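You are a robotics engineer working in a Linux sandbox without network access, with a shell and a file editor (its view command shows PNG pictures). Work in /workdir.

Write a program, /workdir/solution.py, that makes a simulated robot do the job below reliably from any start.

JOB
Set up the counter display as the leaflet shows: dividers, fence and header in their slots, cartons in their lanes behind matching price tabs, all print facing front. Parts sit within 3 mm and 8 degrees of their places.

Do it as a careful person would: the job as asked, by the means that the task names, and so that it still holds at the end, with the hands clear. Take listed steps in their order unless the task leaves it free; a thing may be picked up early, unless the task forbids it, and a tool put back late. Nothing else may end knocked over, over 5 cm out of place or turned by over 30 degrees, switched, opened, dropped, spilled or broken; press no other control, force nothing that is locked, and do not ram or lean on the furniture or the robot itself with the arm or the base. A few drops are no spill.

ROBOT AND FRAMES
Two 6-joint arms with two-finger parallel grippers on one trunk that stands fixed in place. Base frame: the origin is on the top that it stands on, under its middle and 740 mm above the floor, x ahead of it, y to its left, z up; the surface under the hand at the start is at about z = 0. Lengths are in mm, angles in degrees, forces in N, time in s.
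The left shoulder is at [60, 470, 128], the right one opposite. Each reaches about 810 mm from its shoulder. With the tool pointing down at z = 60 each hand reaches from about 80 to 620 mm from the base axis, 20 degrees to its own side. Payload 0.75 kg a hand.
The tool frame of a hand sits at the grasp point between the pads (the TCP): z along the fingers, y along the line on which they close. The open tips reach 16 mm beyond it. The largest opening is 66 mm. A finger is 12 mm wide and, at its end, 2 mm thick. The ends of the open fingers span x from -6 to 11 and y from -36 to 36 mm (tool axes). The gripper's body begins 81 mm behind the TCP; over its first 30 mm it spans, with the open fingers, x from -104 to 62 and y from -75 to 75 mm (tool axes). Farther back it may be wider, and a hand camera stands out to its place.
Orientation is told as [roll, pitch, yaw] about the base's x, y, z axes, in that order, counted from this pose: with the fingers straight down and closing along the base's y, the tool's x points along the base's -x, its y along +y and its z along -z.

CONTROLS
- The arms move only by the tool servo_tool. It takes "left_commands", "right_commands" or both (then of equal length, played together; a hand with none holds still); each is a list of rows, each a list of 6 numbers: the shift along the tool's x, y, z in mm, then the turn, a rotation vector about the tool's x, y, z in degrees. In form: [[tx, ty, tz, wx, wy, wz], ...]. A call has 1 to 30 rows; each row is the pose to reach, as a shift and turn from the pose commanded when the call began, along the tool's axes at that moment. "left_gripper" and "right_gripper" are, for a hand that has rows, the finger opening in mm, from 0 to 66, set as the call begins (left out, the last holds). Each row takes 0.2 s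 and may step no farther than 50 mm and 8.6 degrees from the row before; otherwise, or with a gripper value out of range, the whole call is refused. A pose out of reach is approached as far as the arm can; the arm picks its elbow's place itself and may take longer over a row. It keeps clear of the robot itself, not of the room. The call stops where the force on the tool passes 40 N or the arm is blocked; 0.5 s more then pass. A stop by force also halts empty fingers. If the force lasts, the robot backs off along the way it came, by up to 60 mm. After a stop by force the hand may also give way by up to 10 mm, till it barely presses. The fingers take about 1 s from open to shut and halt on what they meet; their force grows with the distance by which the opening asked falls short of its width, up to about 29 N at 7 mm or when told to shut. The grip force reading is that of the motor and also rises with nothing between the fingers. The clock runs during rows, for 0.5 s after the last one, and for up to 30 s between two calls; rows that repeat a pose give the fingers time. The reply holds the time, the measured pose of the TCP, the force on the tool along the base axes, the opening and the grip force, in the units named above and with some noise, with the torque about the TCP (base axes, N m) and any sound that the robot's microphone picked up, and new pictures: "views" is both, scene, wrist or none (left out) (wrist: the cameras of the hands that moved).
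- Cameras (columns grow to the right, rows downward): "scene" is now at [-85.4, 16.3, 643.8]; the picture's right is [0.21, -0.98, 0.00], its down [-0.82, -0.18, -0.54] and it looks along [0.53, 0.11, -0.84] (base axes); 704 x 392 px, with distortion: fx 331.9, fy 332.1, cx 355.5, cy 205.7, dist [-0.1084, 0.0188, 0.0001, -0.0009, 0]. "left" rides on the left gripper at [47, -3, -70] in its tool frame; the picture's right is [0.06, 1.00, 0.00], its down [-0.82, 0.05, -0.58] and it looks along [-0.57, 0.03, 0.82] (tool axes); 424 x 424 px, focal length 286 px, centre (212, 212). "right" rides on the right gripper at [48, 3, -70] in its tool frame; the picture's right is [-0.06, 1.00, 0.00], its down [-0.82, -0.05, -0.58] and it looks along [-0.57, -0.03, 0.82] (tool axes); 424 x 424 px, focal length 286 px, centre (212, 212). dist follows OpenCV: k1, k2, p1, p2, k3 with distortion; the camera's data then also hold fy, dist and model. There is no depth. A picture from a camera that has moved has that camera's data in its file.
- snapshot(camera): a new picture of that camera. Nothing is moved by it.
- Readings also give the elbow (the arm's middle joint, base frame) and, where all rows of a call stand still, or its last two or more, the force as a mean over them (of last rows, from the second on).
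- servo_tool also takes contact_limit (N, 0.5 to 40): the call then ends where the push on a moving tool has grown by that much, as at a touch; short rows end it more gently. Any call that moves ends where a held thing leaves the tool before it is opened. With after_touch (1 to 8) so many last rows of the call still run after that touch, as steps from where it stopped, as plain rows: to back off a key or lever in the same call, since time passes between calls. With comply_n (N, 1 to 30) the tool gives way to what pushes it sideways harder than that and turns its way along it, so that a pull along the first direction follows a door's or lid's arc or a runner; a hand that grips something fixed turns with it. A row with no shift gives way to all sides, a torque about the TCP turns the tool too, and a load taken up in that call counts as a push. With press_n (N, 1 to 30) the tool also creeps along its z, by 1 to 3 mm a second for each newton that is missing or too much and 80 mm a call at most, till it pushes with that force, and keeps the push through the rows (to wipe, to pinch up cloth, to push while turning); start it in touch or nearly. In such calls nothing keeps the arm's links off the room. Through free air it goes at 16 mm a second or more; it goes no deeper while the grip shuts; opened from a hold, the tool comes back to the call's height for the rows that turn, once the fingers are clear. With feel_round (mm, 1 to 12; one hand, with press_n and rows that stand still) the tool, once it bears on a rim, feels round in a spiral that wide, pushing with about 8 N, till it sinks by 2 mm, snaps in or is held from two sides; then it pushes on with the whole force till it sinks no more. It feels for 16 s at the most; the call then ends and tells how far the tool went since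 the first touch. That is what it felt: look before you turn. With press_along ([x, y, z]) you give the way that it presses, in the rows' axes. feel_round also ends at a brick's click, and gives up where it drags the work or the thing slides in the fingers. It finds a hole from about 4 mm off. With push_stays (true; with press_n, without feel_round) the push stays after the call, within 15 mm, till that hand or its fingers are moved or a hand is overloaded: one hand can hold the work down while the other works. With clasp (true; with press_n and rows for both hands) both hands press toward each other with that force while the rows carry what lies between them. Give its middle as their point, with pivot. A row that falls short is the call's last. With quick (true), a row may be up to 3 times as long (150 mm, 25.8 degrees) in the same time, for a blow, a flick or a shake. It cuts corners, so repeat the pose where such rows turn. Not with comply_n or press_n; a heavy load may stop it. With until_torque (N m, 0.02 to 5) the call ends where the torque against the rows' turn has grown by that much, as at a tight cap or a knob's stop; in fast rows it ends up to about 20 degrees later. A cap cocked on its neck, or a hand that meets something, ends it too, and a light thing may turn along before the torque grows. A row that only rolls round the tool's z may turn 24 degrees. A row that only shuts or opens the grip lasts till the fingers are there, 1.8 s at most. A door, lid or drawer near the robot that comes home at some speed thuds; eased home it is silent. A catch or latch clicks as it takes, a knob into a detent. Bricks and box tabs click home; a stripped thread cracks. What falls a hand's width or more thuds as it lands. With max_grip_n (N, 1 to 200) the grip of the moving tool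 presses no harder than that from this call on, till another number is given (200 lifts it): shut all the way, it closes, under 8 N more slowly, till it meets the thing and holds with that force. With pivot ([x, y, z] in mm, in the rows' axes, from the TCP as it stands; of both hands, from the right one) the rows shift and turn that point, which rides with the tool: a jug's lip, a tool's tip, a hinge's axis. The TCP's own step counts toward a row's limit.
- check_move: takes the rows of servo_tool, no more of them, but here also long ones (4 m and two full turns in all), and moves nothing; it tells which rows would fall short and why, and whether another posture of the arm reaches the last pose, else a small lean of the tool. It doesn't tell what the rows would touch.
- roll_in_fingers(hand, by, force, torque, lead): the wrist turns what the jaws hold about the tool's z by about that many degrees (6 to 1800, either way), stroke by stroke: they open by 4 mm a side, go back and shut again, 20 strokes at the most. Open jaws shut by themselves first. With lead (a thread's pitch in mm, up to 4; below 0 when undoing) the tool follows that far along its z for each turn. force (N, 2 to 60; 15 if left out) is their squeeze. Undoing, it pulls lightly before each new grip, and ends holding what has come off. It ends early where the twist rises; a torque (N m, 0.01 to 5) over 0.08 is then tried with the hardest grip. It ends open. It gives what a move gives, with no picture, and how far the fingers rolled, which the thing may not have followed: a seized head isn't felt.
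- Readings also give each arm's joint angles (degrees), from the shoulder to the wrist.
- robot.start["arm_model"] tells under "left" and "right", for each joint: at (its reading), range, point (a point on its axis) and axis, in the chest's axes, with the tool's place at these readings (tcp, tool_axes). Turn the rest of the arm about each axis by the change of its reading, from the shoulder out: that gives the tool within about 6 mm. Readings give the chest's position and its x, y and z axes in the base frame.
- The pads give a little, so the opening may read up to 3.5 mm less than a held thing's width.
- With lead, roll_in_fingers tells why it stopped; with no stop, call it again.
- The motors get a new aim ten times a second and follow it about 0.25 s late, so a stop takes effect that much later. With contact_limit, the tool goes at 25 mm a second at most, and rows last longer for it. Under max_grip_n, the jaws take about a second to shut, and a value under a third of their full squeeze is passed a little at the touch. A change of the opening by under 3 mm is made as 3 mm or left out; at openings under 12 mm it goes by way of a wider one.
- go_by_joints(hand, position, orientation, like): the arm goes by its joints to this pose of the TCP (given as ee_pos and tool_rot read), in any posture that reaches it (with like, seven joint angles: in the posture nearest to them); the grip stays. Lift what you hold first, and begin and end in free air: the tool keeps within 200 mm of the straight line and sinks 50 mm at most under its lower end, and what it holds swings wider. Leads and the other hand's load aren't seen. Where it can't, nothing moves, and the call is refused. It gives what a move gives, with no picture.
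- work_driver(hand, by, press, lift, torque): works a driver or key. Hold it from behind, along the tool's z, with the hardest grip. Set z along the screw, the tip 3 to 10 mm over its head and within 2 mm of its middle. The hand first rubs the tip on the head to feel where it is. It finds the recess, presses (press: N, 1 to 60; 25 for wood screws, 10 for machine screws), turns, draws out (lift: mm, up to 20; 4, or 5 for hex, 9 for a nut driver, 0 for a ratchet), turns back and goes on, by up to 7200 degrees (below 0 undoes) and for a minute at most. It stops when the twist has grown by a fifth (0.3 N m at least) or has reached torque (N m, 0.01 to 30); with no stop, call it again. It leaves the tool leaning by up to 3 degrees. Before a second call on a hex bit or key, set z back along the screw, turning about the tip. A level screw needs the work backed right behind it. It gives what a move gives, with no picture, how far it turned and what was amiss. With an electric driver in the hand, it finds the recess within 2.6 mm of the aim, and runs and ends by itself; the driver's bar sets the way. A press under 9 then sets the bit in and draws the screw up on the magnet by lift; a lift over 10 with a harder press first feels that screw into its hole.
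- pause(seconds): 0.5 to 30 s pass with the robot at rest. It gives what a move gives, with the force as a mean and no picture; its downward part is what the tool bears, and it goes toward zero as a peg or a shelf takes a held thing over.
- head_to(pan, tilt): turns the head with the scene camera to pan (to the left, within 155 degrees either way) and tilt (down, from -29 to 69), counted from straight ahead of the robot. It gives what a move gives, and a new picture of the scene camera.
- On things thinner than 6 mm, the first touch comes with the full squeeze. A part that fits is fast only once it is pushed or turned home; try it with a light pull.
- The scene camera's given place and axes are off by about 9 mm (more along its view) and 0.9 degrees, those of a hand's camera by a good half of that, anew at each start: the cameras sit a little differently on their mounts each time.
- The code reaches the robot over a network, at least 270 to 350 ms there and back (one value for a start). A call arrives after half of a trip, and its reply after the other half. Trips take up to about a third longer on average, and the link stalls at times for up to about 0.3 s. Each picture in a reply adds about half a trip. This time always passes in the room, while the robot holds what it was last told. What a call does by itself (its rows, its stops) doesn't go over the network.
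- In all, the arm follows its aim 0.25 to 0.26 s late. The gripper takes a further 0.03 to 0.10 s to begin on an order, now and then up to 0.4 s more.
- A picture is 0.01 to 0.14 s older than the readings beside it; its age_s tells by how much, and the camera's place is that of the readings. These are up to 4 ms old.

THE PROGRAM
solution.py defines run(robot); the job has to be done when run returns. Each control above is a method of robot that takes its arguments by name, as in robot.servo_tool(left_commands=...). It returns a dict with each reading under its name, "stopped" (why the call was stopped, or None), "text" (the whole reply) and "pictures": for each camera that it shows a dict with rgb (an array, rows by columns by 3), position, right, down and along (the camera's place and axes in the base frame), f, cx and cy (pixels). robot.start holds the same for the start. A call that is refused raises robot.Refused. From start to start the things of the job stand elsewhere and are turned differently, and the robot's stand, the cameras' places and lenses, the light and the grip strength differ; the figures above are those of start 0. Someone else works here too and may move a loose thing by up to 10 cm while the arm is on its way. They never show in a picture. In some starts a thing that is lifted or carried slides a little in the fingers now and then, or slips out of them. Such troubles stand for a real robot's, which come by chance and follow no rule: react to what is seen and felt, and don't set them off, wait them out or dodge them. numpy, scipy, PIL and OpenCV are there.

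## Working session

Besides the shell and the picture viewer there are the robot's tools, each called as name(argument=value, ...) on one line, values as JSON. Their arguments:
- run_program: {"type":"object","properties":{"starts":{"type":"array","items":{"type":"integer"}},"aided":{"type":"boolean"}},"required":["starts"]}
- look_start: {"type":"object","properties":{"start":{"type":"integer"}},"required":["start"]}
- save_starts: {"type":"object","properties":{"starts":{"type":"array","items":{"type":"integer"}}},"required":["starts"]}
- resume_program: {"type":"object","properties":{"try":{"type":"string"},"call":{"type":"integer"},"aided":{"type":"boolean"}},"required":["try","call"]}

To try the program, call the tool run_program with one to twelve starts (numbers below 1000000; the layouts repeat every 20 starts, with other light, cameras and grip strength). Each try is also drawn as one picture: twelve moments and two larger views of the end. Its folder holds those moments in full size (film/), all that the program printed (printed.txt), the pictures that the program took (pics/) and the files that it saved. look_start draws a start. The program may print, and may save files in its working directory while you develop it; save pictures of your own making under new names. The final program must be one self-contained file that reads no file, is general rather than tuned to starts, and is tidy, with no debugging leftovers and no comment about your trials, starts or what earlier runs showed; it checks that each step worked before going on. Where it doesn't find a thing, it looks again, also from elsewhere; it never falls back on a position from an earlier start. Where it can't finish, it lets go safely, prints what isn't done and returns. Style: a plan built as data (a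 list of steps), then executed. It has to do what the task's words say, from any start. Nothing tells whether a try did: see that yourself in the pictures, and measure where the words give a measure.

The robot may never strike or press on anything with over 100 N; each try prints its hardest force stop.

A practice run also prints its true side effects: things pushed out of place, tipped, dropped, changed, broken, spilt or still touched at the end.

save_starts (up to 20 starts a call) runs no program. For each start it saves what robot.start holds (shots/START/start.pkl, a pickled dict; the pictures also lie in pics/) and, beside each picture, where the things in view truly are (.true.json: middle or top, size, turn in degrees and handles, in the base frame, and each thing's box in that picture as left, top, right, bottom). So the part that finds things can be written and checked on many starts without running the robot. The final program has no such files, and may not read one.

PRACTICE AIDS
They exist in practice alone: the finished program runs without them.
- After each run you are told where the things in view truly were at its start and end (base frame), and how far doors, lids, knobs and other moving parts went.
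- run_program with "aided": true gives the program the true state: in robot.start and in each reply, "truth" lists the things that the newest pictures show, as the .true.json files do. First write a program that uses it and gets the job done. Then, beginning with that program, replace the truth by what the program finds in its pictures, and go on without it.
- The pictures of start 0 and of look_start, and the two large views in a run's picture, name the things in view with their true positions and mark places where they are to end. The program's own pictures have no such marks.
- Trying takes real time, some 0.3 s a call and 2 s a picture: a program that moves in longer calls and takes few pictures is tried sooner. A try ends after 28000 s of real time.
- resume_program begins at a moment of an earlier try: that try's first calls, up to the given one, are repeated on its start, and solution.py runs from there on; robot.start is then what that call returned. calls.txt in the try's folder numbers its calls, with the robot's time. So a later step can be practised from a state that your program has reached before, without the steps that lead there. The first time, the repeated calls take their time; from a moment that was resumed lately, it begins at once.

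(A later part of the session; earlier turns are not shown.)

View /workdir/pics/e0.png

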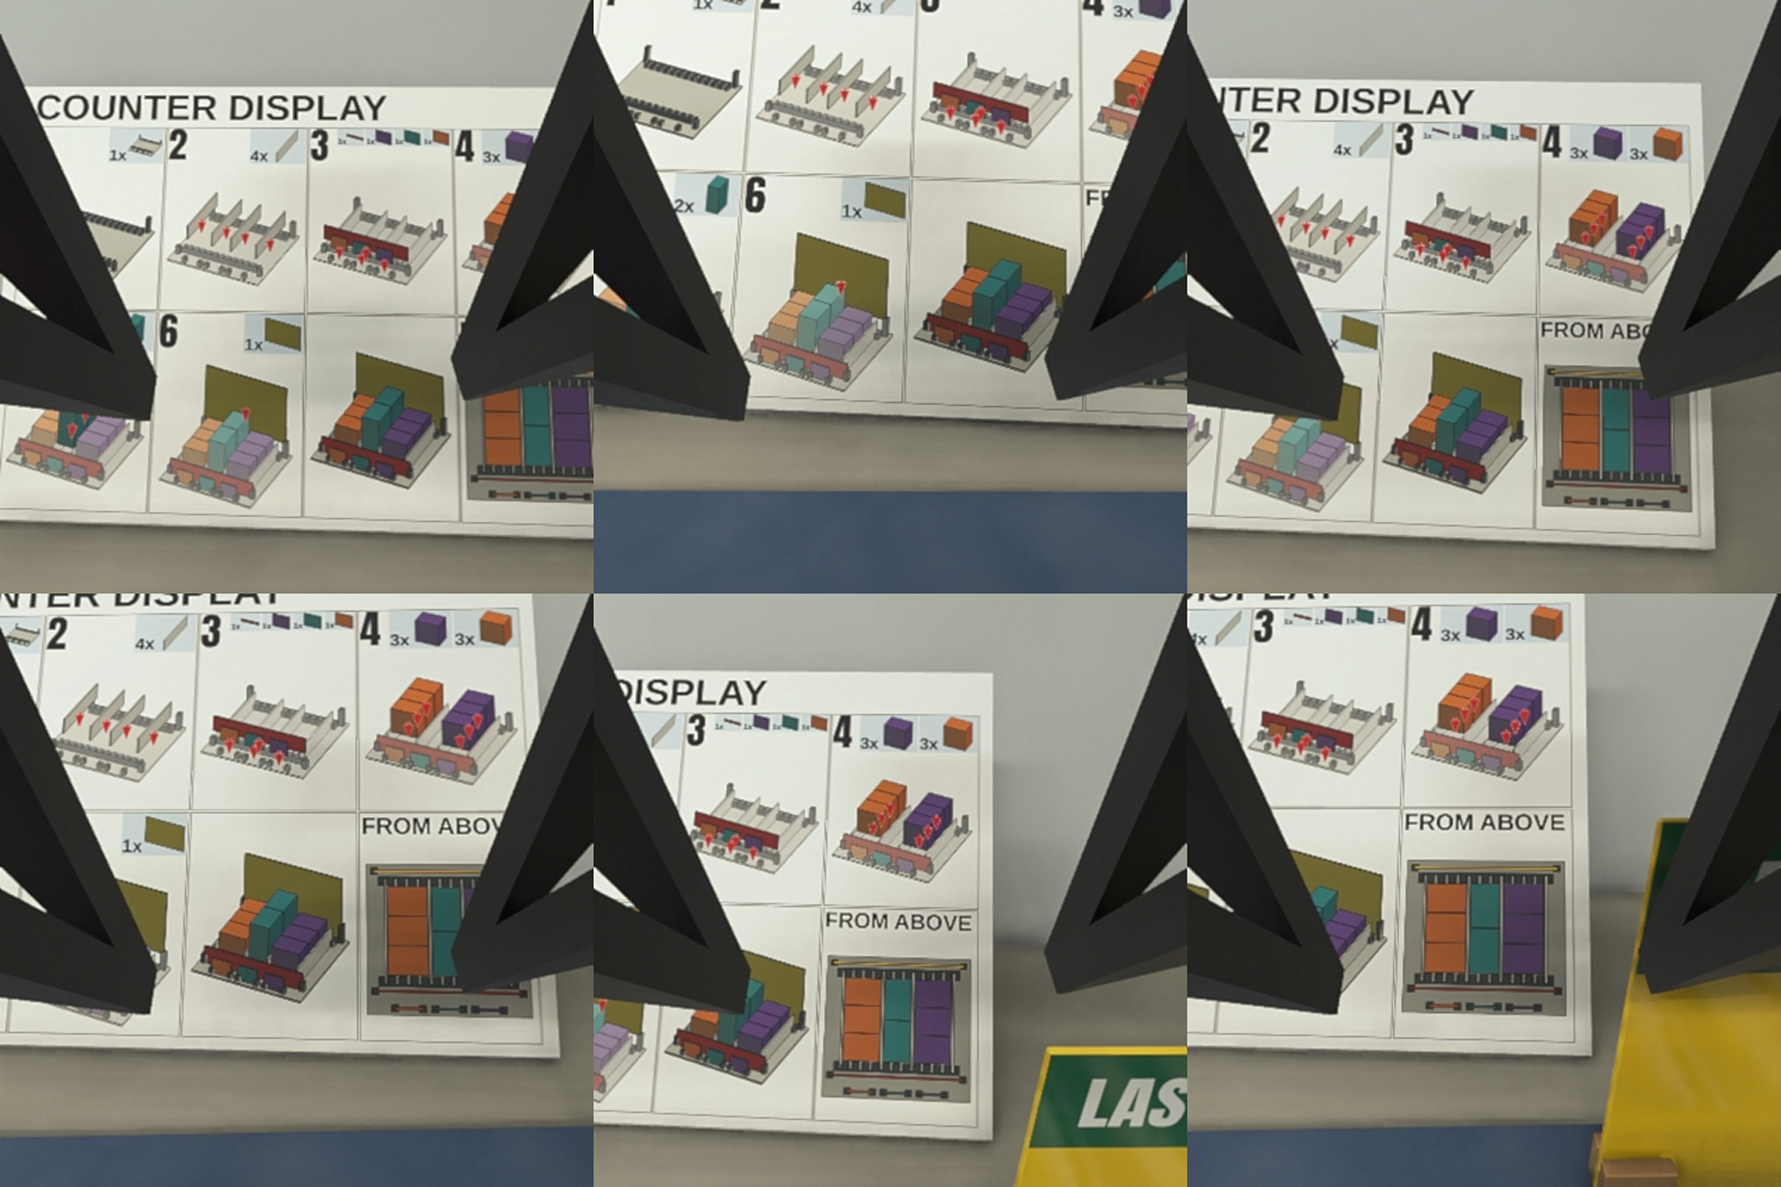

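View /workdir/pics/e1.png

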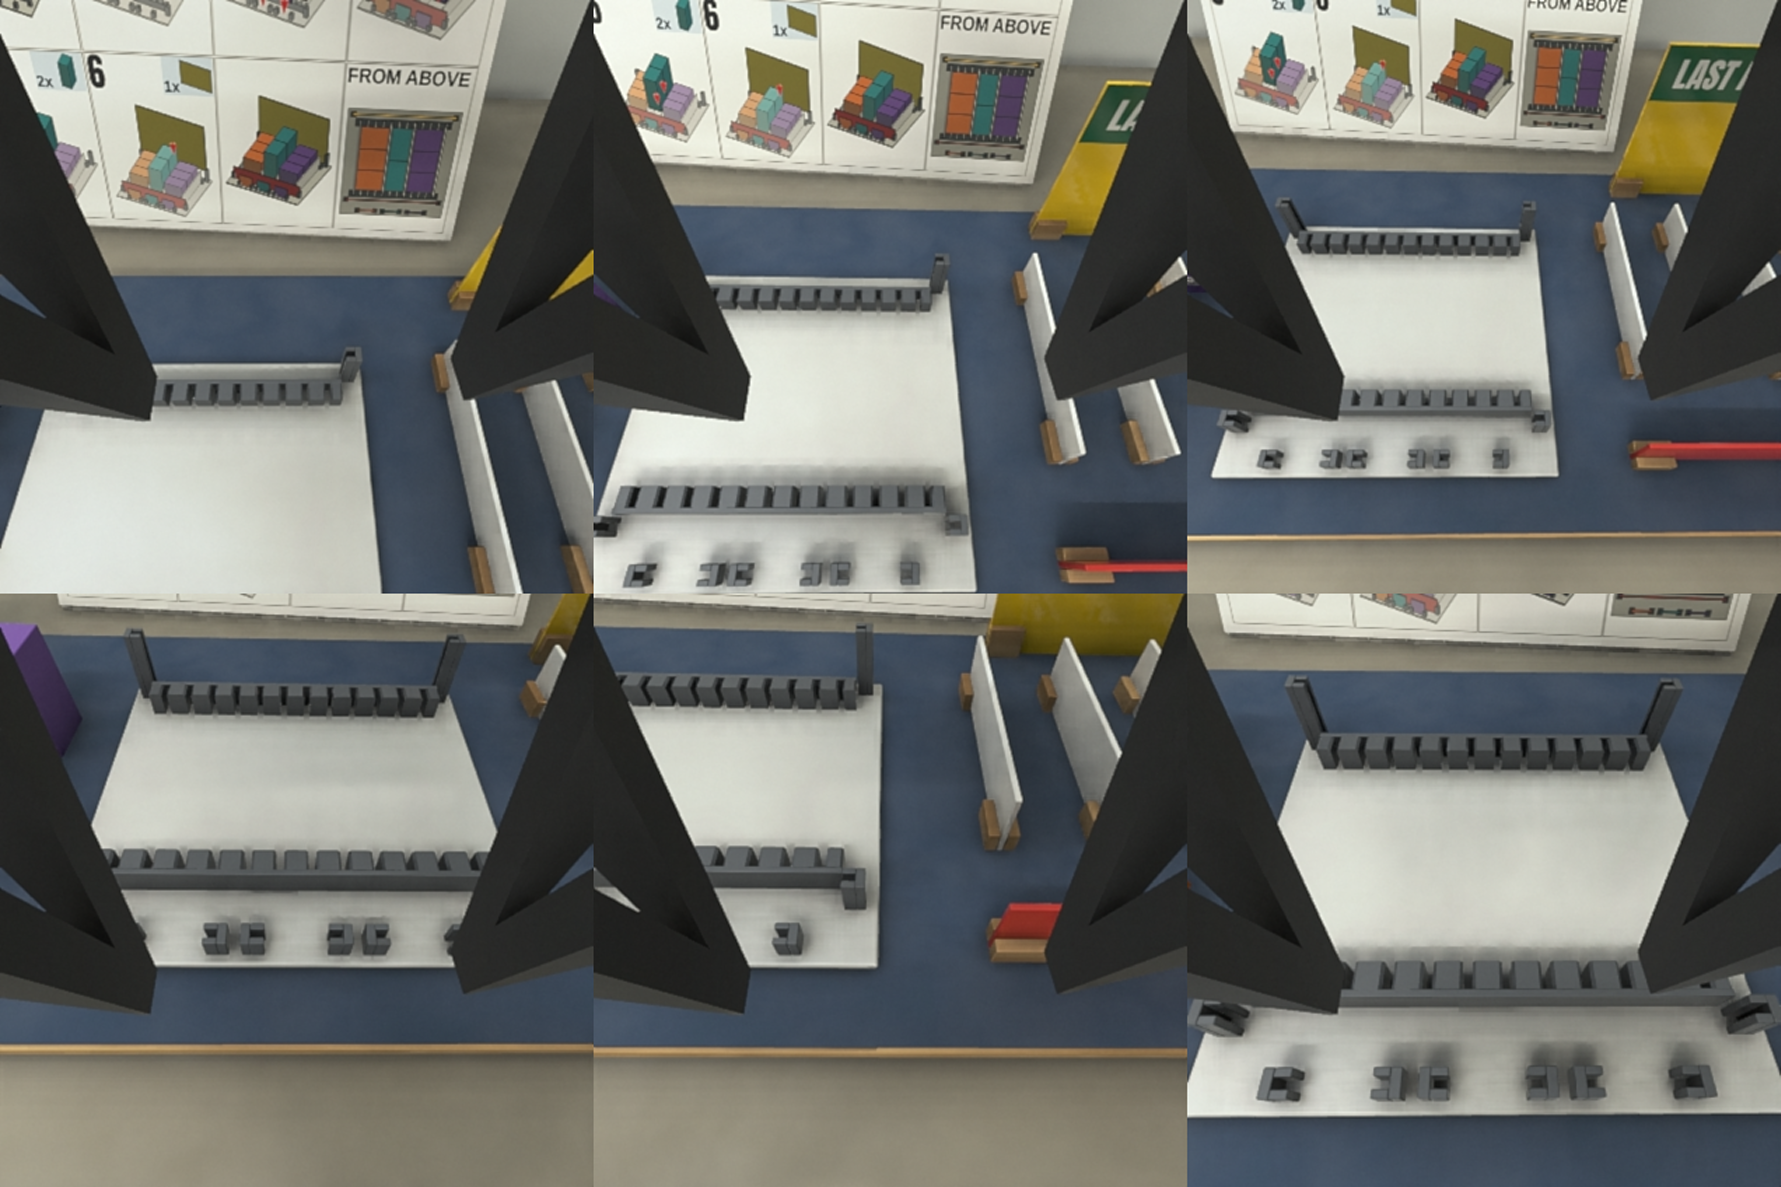

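View /workdir/pics/e2.png

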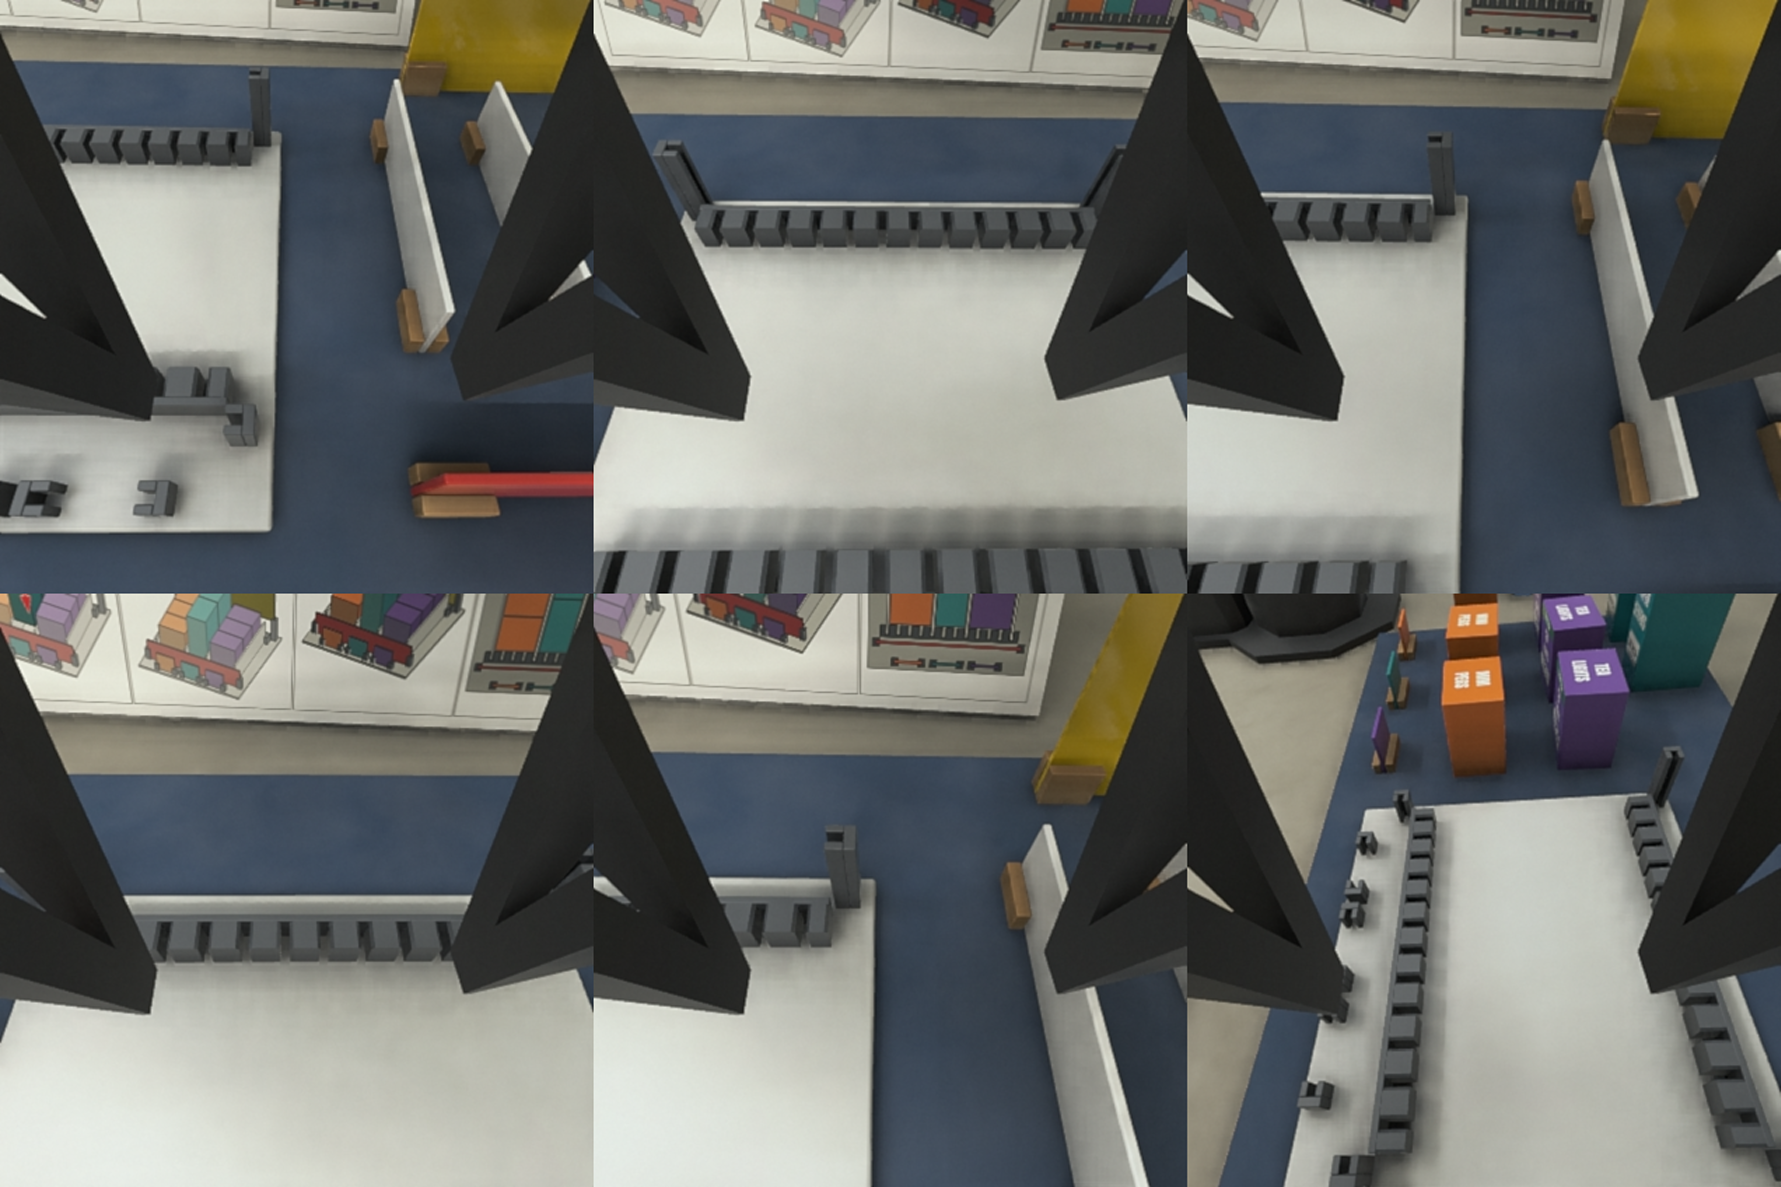

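View /workdir/pics/e3.png

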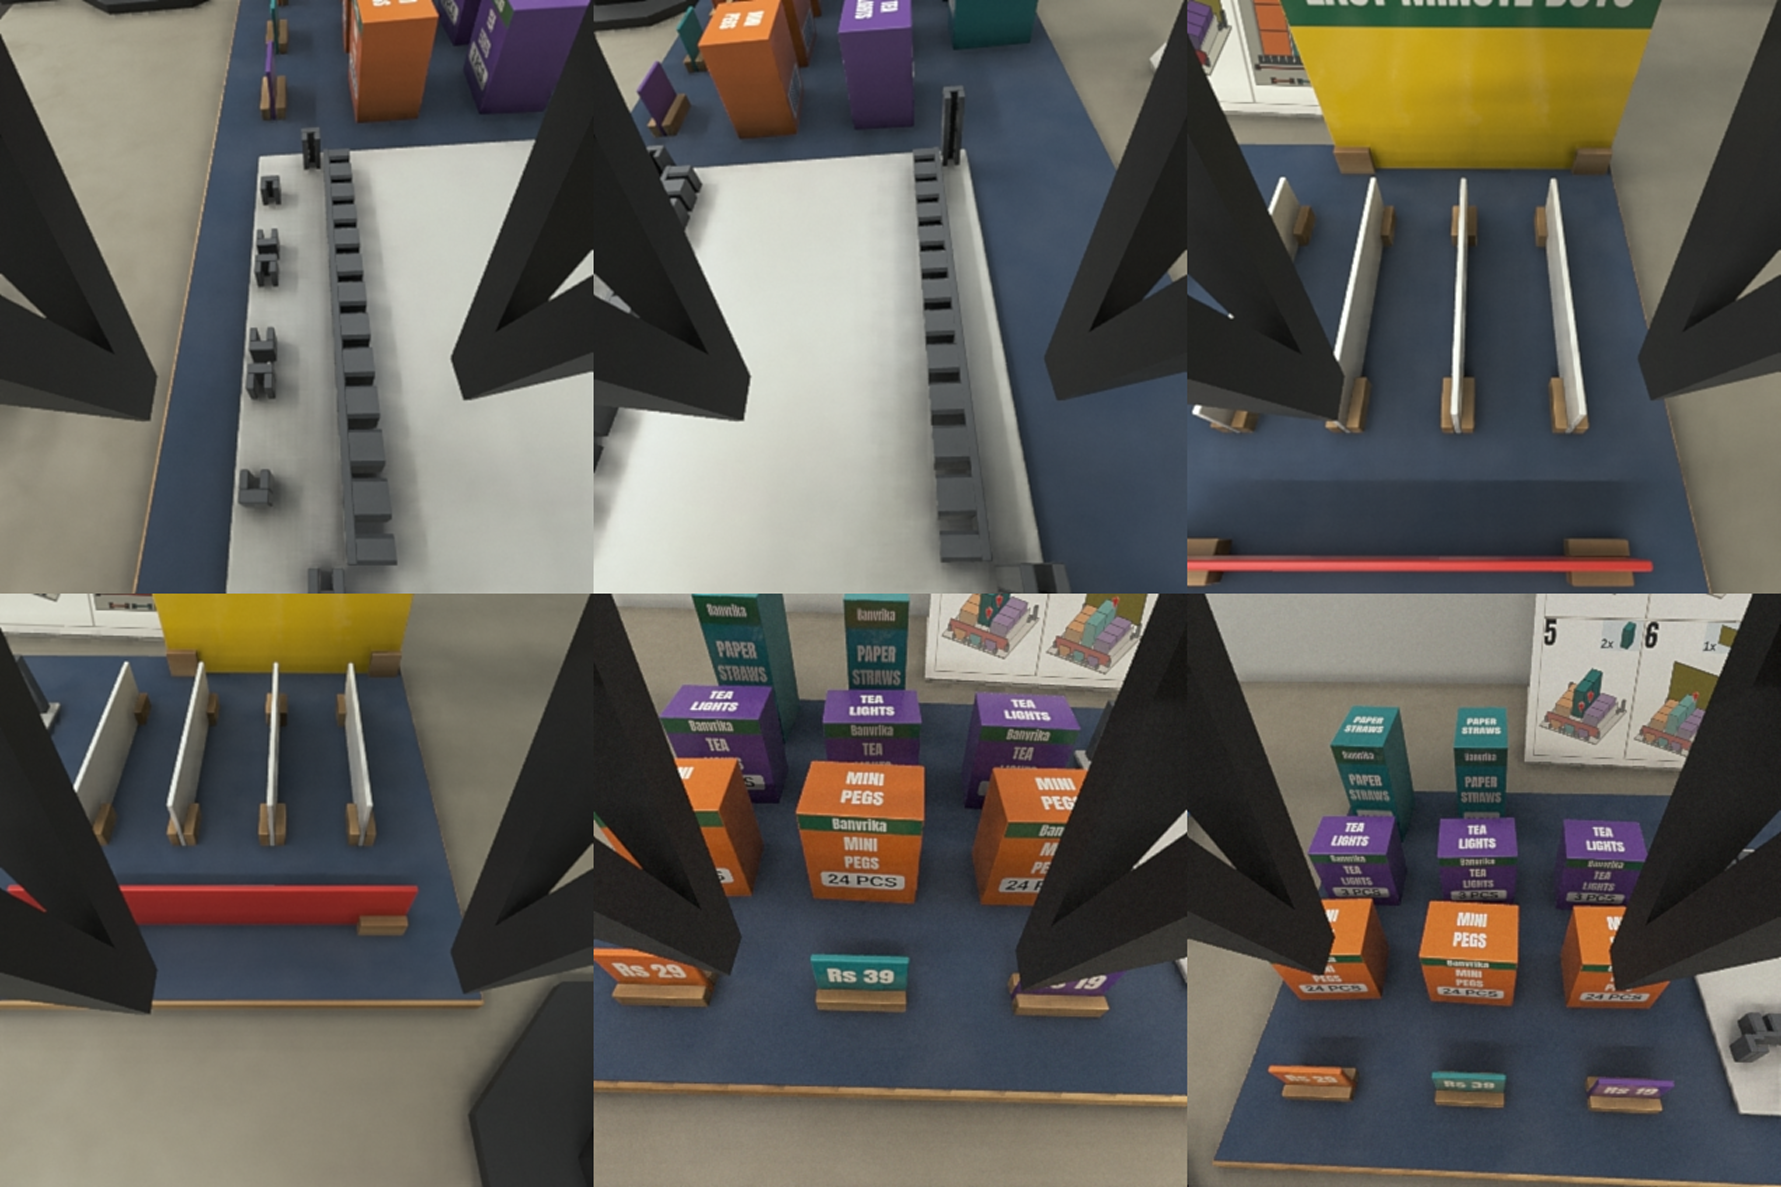

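```bash
cd /workdir; cat > dev/kin.py <<'EOF'
import numpy as np
from scipy.spatial.transform import Rotation as Rot
DOWN = np.diag([-1.0, 1.0, -1.0])
def rot(v):
    return Rot.from_rotvec(v, degrees=True).as_matrix()
def rotvec(R):
    return Rot.from_matrix(R[:3, :3]).as_rotvec(degrees=True)
def pose(p=(0, 0, 0), R=None):
    T = np.eye(4); T[:3, 3] = p
    if R is not None: T[:3, :3] = R
    return T
def inv(T):
    return pose(-T[:3, :3].T @ T[:3, 3], T[:3, :3].T)
def rpy(r, p, y):
    return Rot.from_euler('xyz', [r, p, y], degrees=True).as_matrix() @ DOWN
def to_rpy(T):
    return Rot.from_matrix(T[:3, :3] @ DOWN).as_euler('xyz', degrees=True)
def Rx(a):
    c, s = np.cos(np.radians(a)), np.sin(np.radians(a)); return np.array([[1, 0, 0], [0, c, -s], [0, s, c]])
def Ry(a):
    c, s = np.cos(np.radians(a)), np.sin(np.radians(a)); return np.array([[c, 0, s], [0, 1, 0], [-s, 0, c]])
def Rz(a):
    c, s = np.cos(np.radians(a)), np.sin(np.radians(a)); return np.array([[c, -s, 0], [s, c, 0], [0, 0, 1]])
SH = {'left': np.array([60., 470, 128]), 'right': np.array([60., -470, 128])}
UP, FORE, HAND = np.array([60., 0, 300]), 300., 200.
def frames(h, q):
    """q: waist (ccw), shoulder, elbow, forearm roll, wrist pitch, wrist roll -- own sign convention."""
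    R1 = Rz(q[0]); R2 = R1 @ Ry(q[1]); R3 = R2 @ Ry(q[2]); R4 = R3 @ Rz(q[3]); R5 = R4 @ Ry(q[4]); R6 = R5 @ Rz(q[5])
    E = SH[h] + R2 @ UP; W = E + R3[:, 2] * FORE
    axes = np.array([R1[:, 2], R2[:, 1], R3[:, 1], R4[:, 2], R5[:, 1], R6[:, 2]])
    pts = np.array([SH[h], SH[h], E, W, W, W])
    return pose(W + R6[:, 2] * HAND, R6), axes, pts
def fk(h, q): return frames(h, q)[0]
def ik(h, T):
    w = T[:3, 3] - HAND * T[:3, 2] - SH[h]
    q0 = np.degrees(np.arctan2(w[1], w[0])); r = np.hypot(w[0], w[1]); d = np.hypot(r, w[2]); a = np.linalg.norm(UP)
    if d >= a + FORE: return None
    bend = np.degrees(np.arccos((d * d - a * a - FORE ** 2) / (2 * a * FORE)))
    lean = np.degrees(np.arctan2(r, w[2]) - np.arccos((d * d + a * a - FORE ** 2) / (2 * a * d)))
    k = np.degrees(np.arctan2(UP[0], UP[2]))
    q1, q2 = lean - k, bend + k
    M = (Rz(q0) @ Ry(q1 + q2)).T @ T[:3, :3]
    return np.array([q0, q1, q2, *np.degrees([np.arctan2(M[1, 2], M[0, 2]), np.arccos(np.clip(M[2, 2], -1, 1)), np.arctan2(M[2, 1], -M[2, 0])])])
def reading(r, h): return pose(r[h + '_ee_pos'], rpy(*r[h + '_tool_rot']))
def cam_pose(p):
    R = np.array([p['right'], p['down'], p['along']], float).T
    u, _, v = np.linalg.svd(R)
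    return pose(p['position'], u @ v)
EOF
python3 -c "
import sys; sys.path.insert(0,'dev')
from kin import *
import pickle
np.set_printoptions(precision=2,suppress=True,linewidth=200)
L=pickle.load(open('runs/003_start0/log.pkl','rb'))
for l in L[0:2]+L[3:6]+L[12:14]+L[20:22]+L[-2:]:
    h=l[1]; r=l[3]; T=reading(r,h)
    print(h,ik(h,T),r[h+'_joint angles'])
    if r.get('pictures'): M=inv(T)@cam_pose(r['pictures'][h]); print('    ',M[:3,3],rotvec(M))
"
```

```text
left [-26.22 -35.96 107.41  -0.19 108.01 -26.38] [26.3, -35.9, 0.0, 107.4, 0.2, 108.0, 26.4]
right [ 24.34 -36.3  107.99   0.59 107.62  24.52] [24.4, -36.2, 0.0, 107.9, 0.6, 107.6, 24.5]
right [ 62.65  52.13  15.27 -27.38  96.33  55.68] [62.7, 53.0, 0.0, 13.7, -27.4, 97.0, 55.4]
     [ 47.19   3.09 -69.42] [-26.92 -28.57  90.23]
right [ 63.53  44.62  47.34 -28.62  76.04  67.36] [63.5, 44.8, 0.0, 47.1, -28.6, 76.1, 67.3]
     [ 47.1    3.02 -69.34] [-26.97 -28.49  90.23]
right [ 58.51  26.52  62.78 -27.28  75.22  61.86] [58.5, 26.7, 0.0, 62.7, -27.3, 75.2, 61.8]
     [ 47.28   2.88 -68.95] [-26.95 -28.5   90.21]
right [78.3  28.36 72.34  3.   80.34 77.76] [78.3, 28.5, 0.0, 72.2, 3.1, 80.3, 77.7]
     [ 46.94   2.91 -69.79] [-26.91 -28.42  90.18]
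right [ 74.39   8.38 103.34   3.21  69.78  73.22] [74.4, 8.5, 0.0, 103.3, 3.3, 69.7, 73.2]
     [ 47.19   2.77 -69.73] [-26.98 -28.47  90.2 ]
right [ 61.93  24.03  73.05   3.11  84.34 -28.22] [61.9, 24.1, 0.0, 73.0, 3.2, 84.3, -28.3]
     [ 47.45   2.47 -69.64] [-26.98 -28.55  90.15]
right [ 69.2   22.09  84.61   3.17  75.36 -21.93] [69.2, 22.2, 0.0, 84.5, 3.2, 75.4, -21.9]
     [ 47.49   2.35 -70.03] [-26.92 -28.58  90.18]
left [-60.55 -21.57 118.01   0.17  84.26 -60.66] [60.6, -21.4, 0.0, 117.9, -0.2, 84.2, 60.6]
     [ 47.05  -3.26 -69.88] [-28.22 -26.42  83.62]
left [-44.31 -10.9   97.52   0.14  93.37 -44.41] [44.3, -10.8, 0.0, 97.5, -0.1, 93.4, 44.3]
     [ 47.18  -3.   -69.69] [-28.13 -26.38  83.62]
```

```bash
cd /workdir; cat > dev/bot.py <<'EOF'
import numpy as np, pickle
from kin import *
np.set_printoptions(precision=2, suppress=True, linewidth=200)
class Bot:
    def __init__(s, robot):
        s.r = robot; s.last = robot.start; s.log = [('start', None, None, robot.start)]
        s.cmd = {h: reading(s.last, h) for h in ('left', 'right')}
    def path(s, h, Ts, tag=None, **kw):
        rows = []
        for T in Ts:
            D = inv(s.cmd[h]) @ T
            rows.append([float(v) for v in np.r_[D[:3, 3], rotvec(D)]])
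        s.last = s.r.servo_tool(**{h + '_commands': rows}, **kw)
        s.cmd[h] = Ts[-1]
        odd = [k for k in s.last if 'reach' in k]
        if odd or s.last['stopped']: print(tag, s.last['text'])
        s.log.append((tag, h, s.cmd[h], s.last))
        return s.last
    def go(s, h, T, hold=2, tag=None, **kw):
        if ik(h, T) is None:
            print('unreachable', tag, T[:3, 3]); return
        A = s.cmd[h]; d = T[:3, 3] - A[:3, 3]; w = rotvec(inv(A) @ T)
        n = int(max(1, np.ceil(np.linalg.norm(d) / 35), np.ceil(np.linalg.norm(w) / 7)))
        Ts = [pose(A[:3, 3] + d * (i + 1) / n, A[:3, :3] @ rot(w * (i + 1) / n)) for i in range(n)]
        Ts += [Ts[-1]] * hold
        while len(Ts) > 30:
            s.path(h, Ts[:20], tag='via'); Ts = Ts[20:]
        return s.path(h, Ts, tag=tag, **kw)
    def save(s): pickle.dump(s.log, open('log.pkl', 'wb'))
EOF
cat > solution.py <<'EOF'
import sys; sys.path.insert(0, '/workdir/dev')
from bot import *
def run(robot):
    b = Bot(robot)
    f = [t for t in robot.start['truth'] if t['name'] == 'front fence'][0]['centre']
    o = np.array(f) - [195, -250, 30]
    P = lambda x, y, z, r=0, p=0, w=0: pose(o + [x, y, z], rpy(r, p, w))
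    b.go('left', pose([200, 400, 300], rpy(0, 0, 0)))
    b.go('right', pose([200, -400, 300], rpy(0, 0, 0)))
    r = robot.head_to(pan=0, tilt=55); b.log.append(('head', None, None, r))
    rng = np.random.default_rng(0)
    for h, sg in (('right', -1), ('left', 1)):
        T = P(230, sg * 20, 150)
        b.go(h, P(230, sg * 20, 200))
        b.go(h, T, views='wrist', tag='base')
        q = ik(h, T)
        if h == 'right':
            for k in list(range(1, 7)) + list(range(5, -7, -1)) + list(range(-5, 1)):
                b.go(h, fk(h, q + 0.3 * k), views='wrist', tag='step')
        for g in (50, 34, 18, 0, 66):
            b.go(h, P(330, sg * 30, 110), hold=6, views='wrist', tag='gap', **{h + '_gripper': g})
        n = 0
        while n < 22:
            w = rng.uniform(-100, 100)
            T = P(rng.uniform(230, 350) - 40 * np.cos(np.radians(w)), rng.uniform(-50, 50) - 40 * np.sin(np.radians(w)), rng.uniform(110, 200), rng.uniform(-15, 15) - 10 * sg, rng.uniform(-15, 15), w)
            q = ik(h, T)
            if q is None or q[2] < 35 or abs(q[5]) > 160 or q[4] > 115: continue
            b.go(h, T, views='wrist', tag='rand'); n += 1
        b.go(h, P(260, sg * 30, 120))
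        if h == 'right':
            for T in (P(235, -60, 62), P(255, -85, 66), P(260, -20, 55, 0, 20), P(235, -50, 55, 0, 20), P(300, -50, 90), P(370, -50, 55), P(390, -60, 80), P(410, -70, 90, 0, 20),
                      P(380, -40, 100, 0, 0, -90), P(395, -70, 85, 0, 0, -90), P(240, -60, 66, 0, 0, -90), P(220, -30, 55, 0, 0, -90), P(260, -30, 100)):
                b.go(h, T, views='wrist', tag='close')
            b.go(h, P(260, -30, 160))
        b.go(h, P(260, sg * 30, 200))
        b.go(h, pose([200, sg * 400, 300], rpy(0, 0, 0)))
    b.save()
EOF
```

```text
(no output)
```

run_program(starts=[0], aided=true)

```text
start 0: the program ran to its end; ended at 269 s after 105 calls; force stops 0; side effects: none; picture: runs/004_start0/film.png
truly, at the start (base frame, mm): lane divider middle [320.0, -165.0, 30.0], turned 0.0 degrees; lane divider middle [320.0, -220.0, 30.0], turned 0.0 degrees; lane divider middle [320.0, -275.0, 30.0], turned 0.0 degrees; lane divider middle [320.0, -330.0, 30.0], turned 0.0 degrees; front fence middle [195.0, -250.0, 30.0], turned -90.0 degrees; header panel middle [441.0, -280.0, 82.0], turned -90.0 degrees; orange price tab middle [190.0, 345.0, 28.0], turned -90.0 degrees; peg carton middle [262.0, 350.0, 41.0], turned -87.0 degrees; peg carton middle [262.0, 262.0, 41.0], turned -92.0 degrees; peg carton middle [262.0, 174.0, 41.0], turned -89.0 degrees; teal price tab middle [190.0, 260.0, 28.0], turned -90.0 degrees; straw carton middle [422.0, 350.0, 60.0], turned -92.0 degrees; straw carton middle [422.0, 262.0, 60.0], turned -89.0 degrees; purple price tab middle [190.0, 175.0, 28.0], turned -90.0 degrees; tea light carton middle [340.0, 350.0, 41.0], turned -89.0 degrees; tea light carton middle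 [340.0, 262.0, 41.0], turned -87.0 degrees
truly, at the end (base frame, mm): lane divider middle [320.0, -165.0, 30.0], turned 0.0 degrees; lane divider middle [320.0, -220.0, 30.0], turned 0.0 degrees; lane divider middle [320.0, -275.0, 30.0], turned 0.0 degrees; lane divider middle [320.0, -330.0, 30.0], turned 0.0 degrees; front fence middle [195.0, -250.0, 30.0], turned -90.0 degrees; header panel middle [441.0, -280.0, 82.0], turned -90.0 degrees; orange price tab middle [190.0, 345.0, 28.0], turned -90.0 degrees; peg carton middle [262.0, 350.0, 41.0], turned -87.0 degrees; peg carton middle [262.0, 262.0, 41.0], turned -92.0 degrees; peg carton middle [262.0, 174.0, 41.0], turned -89.0 degrees; teal price tab middle [190.0, 260.0, 28.0], turned -90.0 degrees; straw carton middle [422.0, 350.0, 60.0], turned -92.0 degrees; straw carton middle [422.0, 262.0, 60.0], turned -89.0 degrees; purple price tab middle [190.0, 175.0, 28.0], turned -90.0 degrees; tea light carton middle [340.0, 350.0, 41.0], turned -89.0 degrees; tea light carton middle [340.0, 262.0, 41.0], turned -87.0 degrees
```

```bash
cd /workdir; cat > dev/util.py <<'EOF'
import cv2, numpy as np
def sheet(ims, name, cols=3, scale=1.0, labels=None):
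    ims = [np.ascontiguousarray(i) for i in ims]
    if scale != 1: ims = [cv2.resize(i, None, fx=scale, fy=scale, interpolation=cv2.INTER_CUBIC if scale > 1 else cv2.INTER_AREA) for i in ims]
    if labels:
        for i, l in zip(ims, labels): cv2.putText(i, str(l), (4, 14), 0, 0.45, (255, 255, 0), 1)
    while len(ims) % cols: ims.append(np.zeros_like(ims[0]))
    cv2.imwrite('/workdir/pics/' + name + '.png', np.vstack([np.hstack(ims[k:k + cols]) for k in range(0, len(ims), cols)])[:, :, ::-1])
EOF
python3 -c "
import sys; sys.path.insert(0,'dev')
from bot import *; from util import *
L=pickle.load(open('runs/004_start0/log.pkl','rb'))
q0=None
for i,(tag,h,c,r) in enumerate(L):
    if tag in('base','step') and h=='right':
        if q0 is None: q0=ik(h,c)
        print(i,r['time_s'],(ik(h,c)-q0)[0].round(1),ik(h,reading(r,h))-q0, np.array(r[h+'_joint angles'])[[0,1,3,4,5,6]])
I=[i for i,l in enumerate(L) if l[0]=='close']
g=lambda i:np.clip((L[i][3]['pictures'][L[i][1]]['rgb'][::-1,::-1]/255.)**0.7*255,0,255).astype(np.uint8)
sheet([g(i) for i in I[:6]],'a',3,1.4,I[:6]); sheet([g(i) for i in I[6:12]],'b',3,1.4,I[6:12])
I=[i for i,l in enumerate(L) if l[0]=='gap']
sheet([g(i) for i in I],'c',5,0.8,I)
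"
```

```text
5 13.0 0.0 [ 0.22 -0.44 -0.43 -0.12  0.61  0.13] [69.5 24.9 68.9 -0.1 86.  69.4]
6 14.6 0.3 [ 0.39 -0.44  0.38  0.02  0.28  0.39] [69.7 24.9 69.6  0.  85.7 69.7]
7 16.2 0.6 [ 0.65 -0.12  0.29  0.32  0.69  0.62] [69.9 25.2 69.7  0.4 86.1 69.9]
8 17.8 0.9 [0.88 0.38 0.34 0.59 1.2  0.92] [70.2 25.7 69.7  0.6 86.6 70.2]
9 19.4 1.2 [1.11 0.56 0.75 0.94 1.14 1.2 ] [70.4 25.8 70.1  1.  86.5 70.5]
10 21.0 1.5 [1.5  0.83 1.12 1.2  1.33 1.55] [70.8 26.1 70.5  1.2 86.7 70.8]
11 22.5 1.8 [1.71 1.2  1.42 1.52 1.6  1.69] [71.  26.4 70.8  1.5 86.9 71. ]
12 24.1 1.5 [1.73 1.22 1.46 1.43 1.5  1.72] [71.1 26.5 70.9  1.5 86.8 71. ]
13 25.7 1.2 [1.5  1.18 1.55 1.07 1.23 1.53] [70.8 26.5 70.9  1.1 86.6 70.8]
14 27.3 0.9 [1.08 1.15 1.44 0.73 1.06 1.16] [70.4 26.4 70.8  0.8 86.5 70.4]
15 28.9 0.6 [0.75 1.04 1.53 0.72 0.46 0.84] [70.  26.4 70.7  0.7 85.9 70.1]
16 30.5 0.3 [0.38 1.08 1.13 0.37 0.27 0.42] [69.7 26.4 70.5  0.4 85.7 69.7]
17 32.1 0.0 [ 0.07  0.88  0.47 -0.06  0.23  0.07] [69.4 26.1 69.8  0.  85.6 69.4]
18 33.7 -0.3 [-0.15  0.58  0.41 -0.44 -0.41 -0.11] [69.1 25.9 69.8 -0.3 85.  69.1]
19 35.3 -0.6 [-0.6   0.24  0.25 -0.6  -0.61 -0.55] [68.7 25.5 69.6 -0.5 84.8 68.7]
20 36.9 -0.9 [-0.91 -0.2  -0.04 -0.84 -1.16 -0.85] [68.4 25.1 69.3 -0.8 84.2 68.4]
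21 38.4 -1.2 [-1.12 -0.28 -0.3  -1.19 -1.29 -1.04] [68.2 25.  69.  -1.2 84.1 68.2]
22 40.0 -1.5 [-1.37 -0.8  -0.62 -1.65 -1.73 -1.29] [67.9 24.6 68.6 -1.6 83.7 68. ]
23 41.6 -1.8 [-1.82 -1.07 -1.01 -1.71 -1.88 -1.87] [67.5 24.2 68.3 -1.7 83.5 67.4]
24 43.2 -1.5 [-1.81 -1.1  -1.06 -1.58 -1.85 -1.87] [67.5 24.2 68.2 -1.5 83.6 67.4]
25 44.8 -1.2 [-1.47 -1.11 -1.08 -1.31 -1.48 -1.54] [67.8 24.2 68.2 -1.3 83.9 67.7]
26 46.4 -0.9 [-1.1  -1.07 -0.96 -1.12 -1.11 -1.07] [68.2 24.2 68.4 -1.1 84.2 68.2]
27 48.0 -0.6 [-0.85 -1.12 -0.6  -0.72 -0.82 -0.83] [68.5 24.2 68.7 -0.7 84.6 68.4]
28 49.5 -0.3 [-0.54 -1.11 -0.18 -0.37 -0.78 -0.53] [68.8 24.2 69.1 -0.4 84.7 68.8]
29 51.1 0.0 [-0.12 -0.77 -0.01 -0.21 -0.37 -0.11] [69.2 24.5 69.4 -0.2 84.9 69.1]
```

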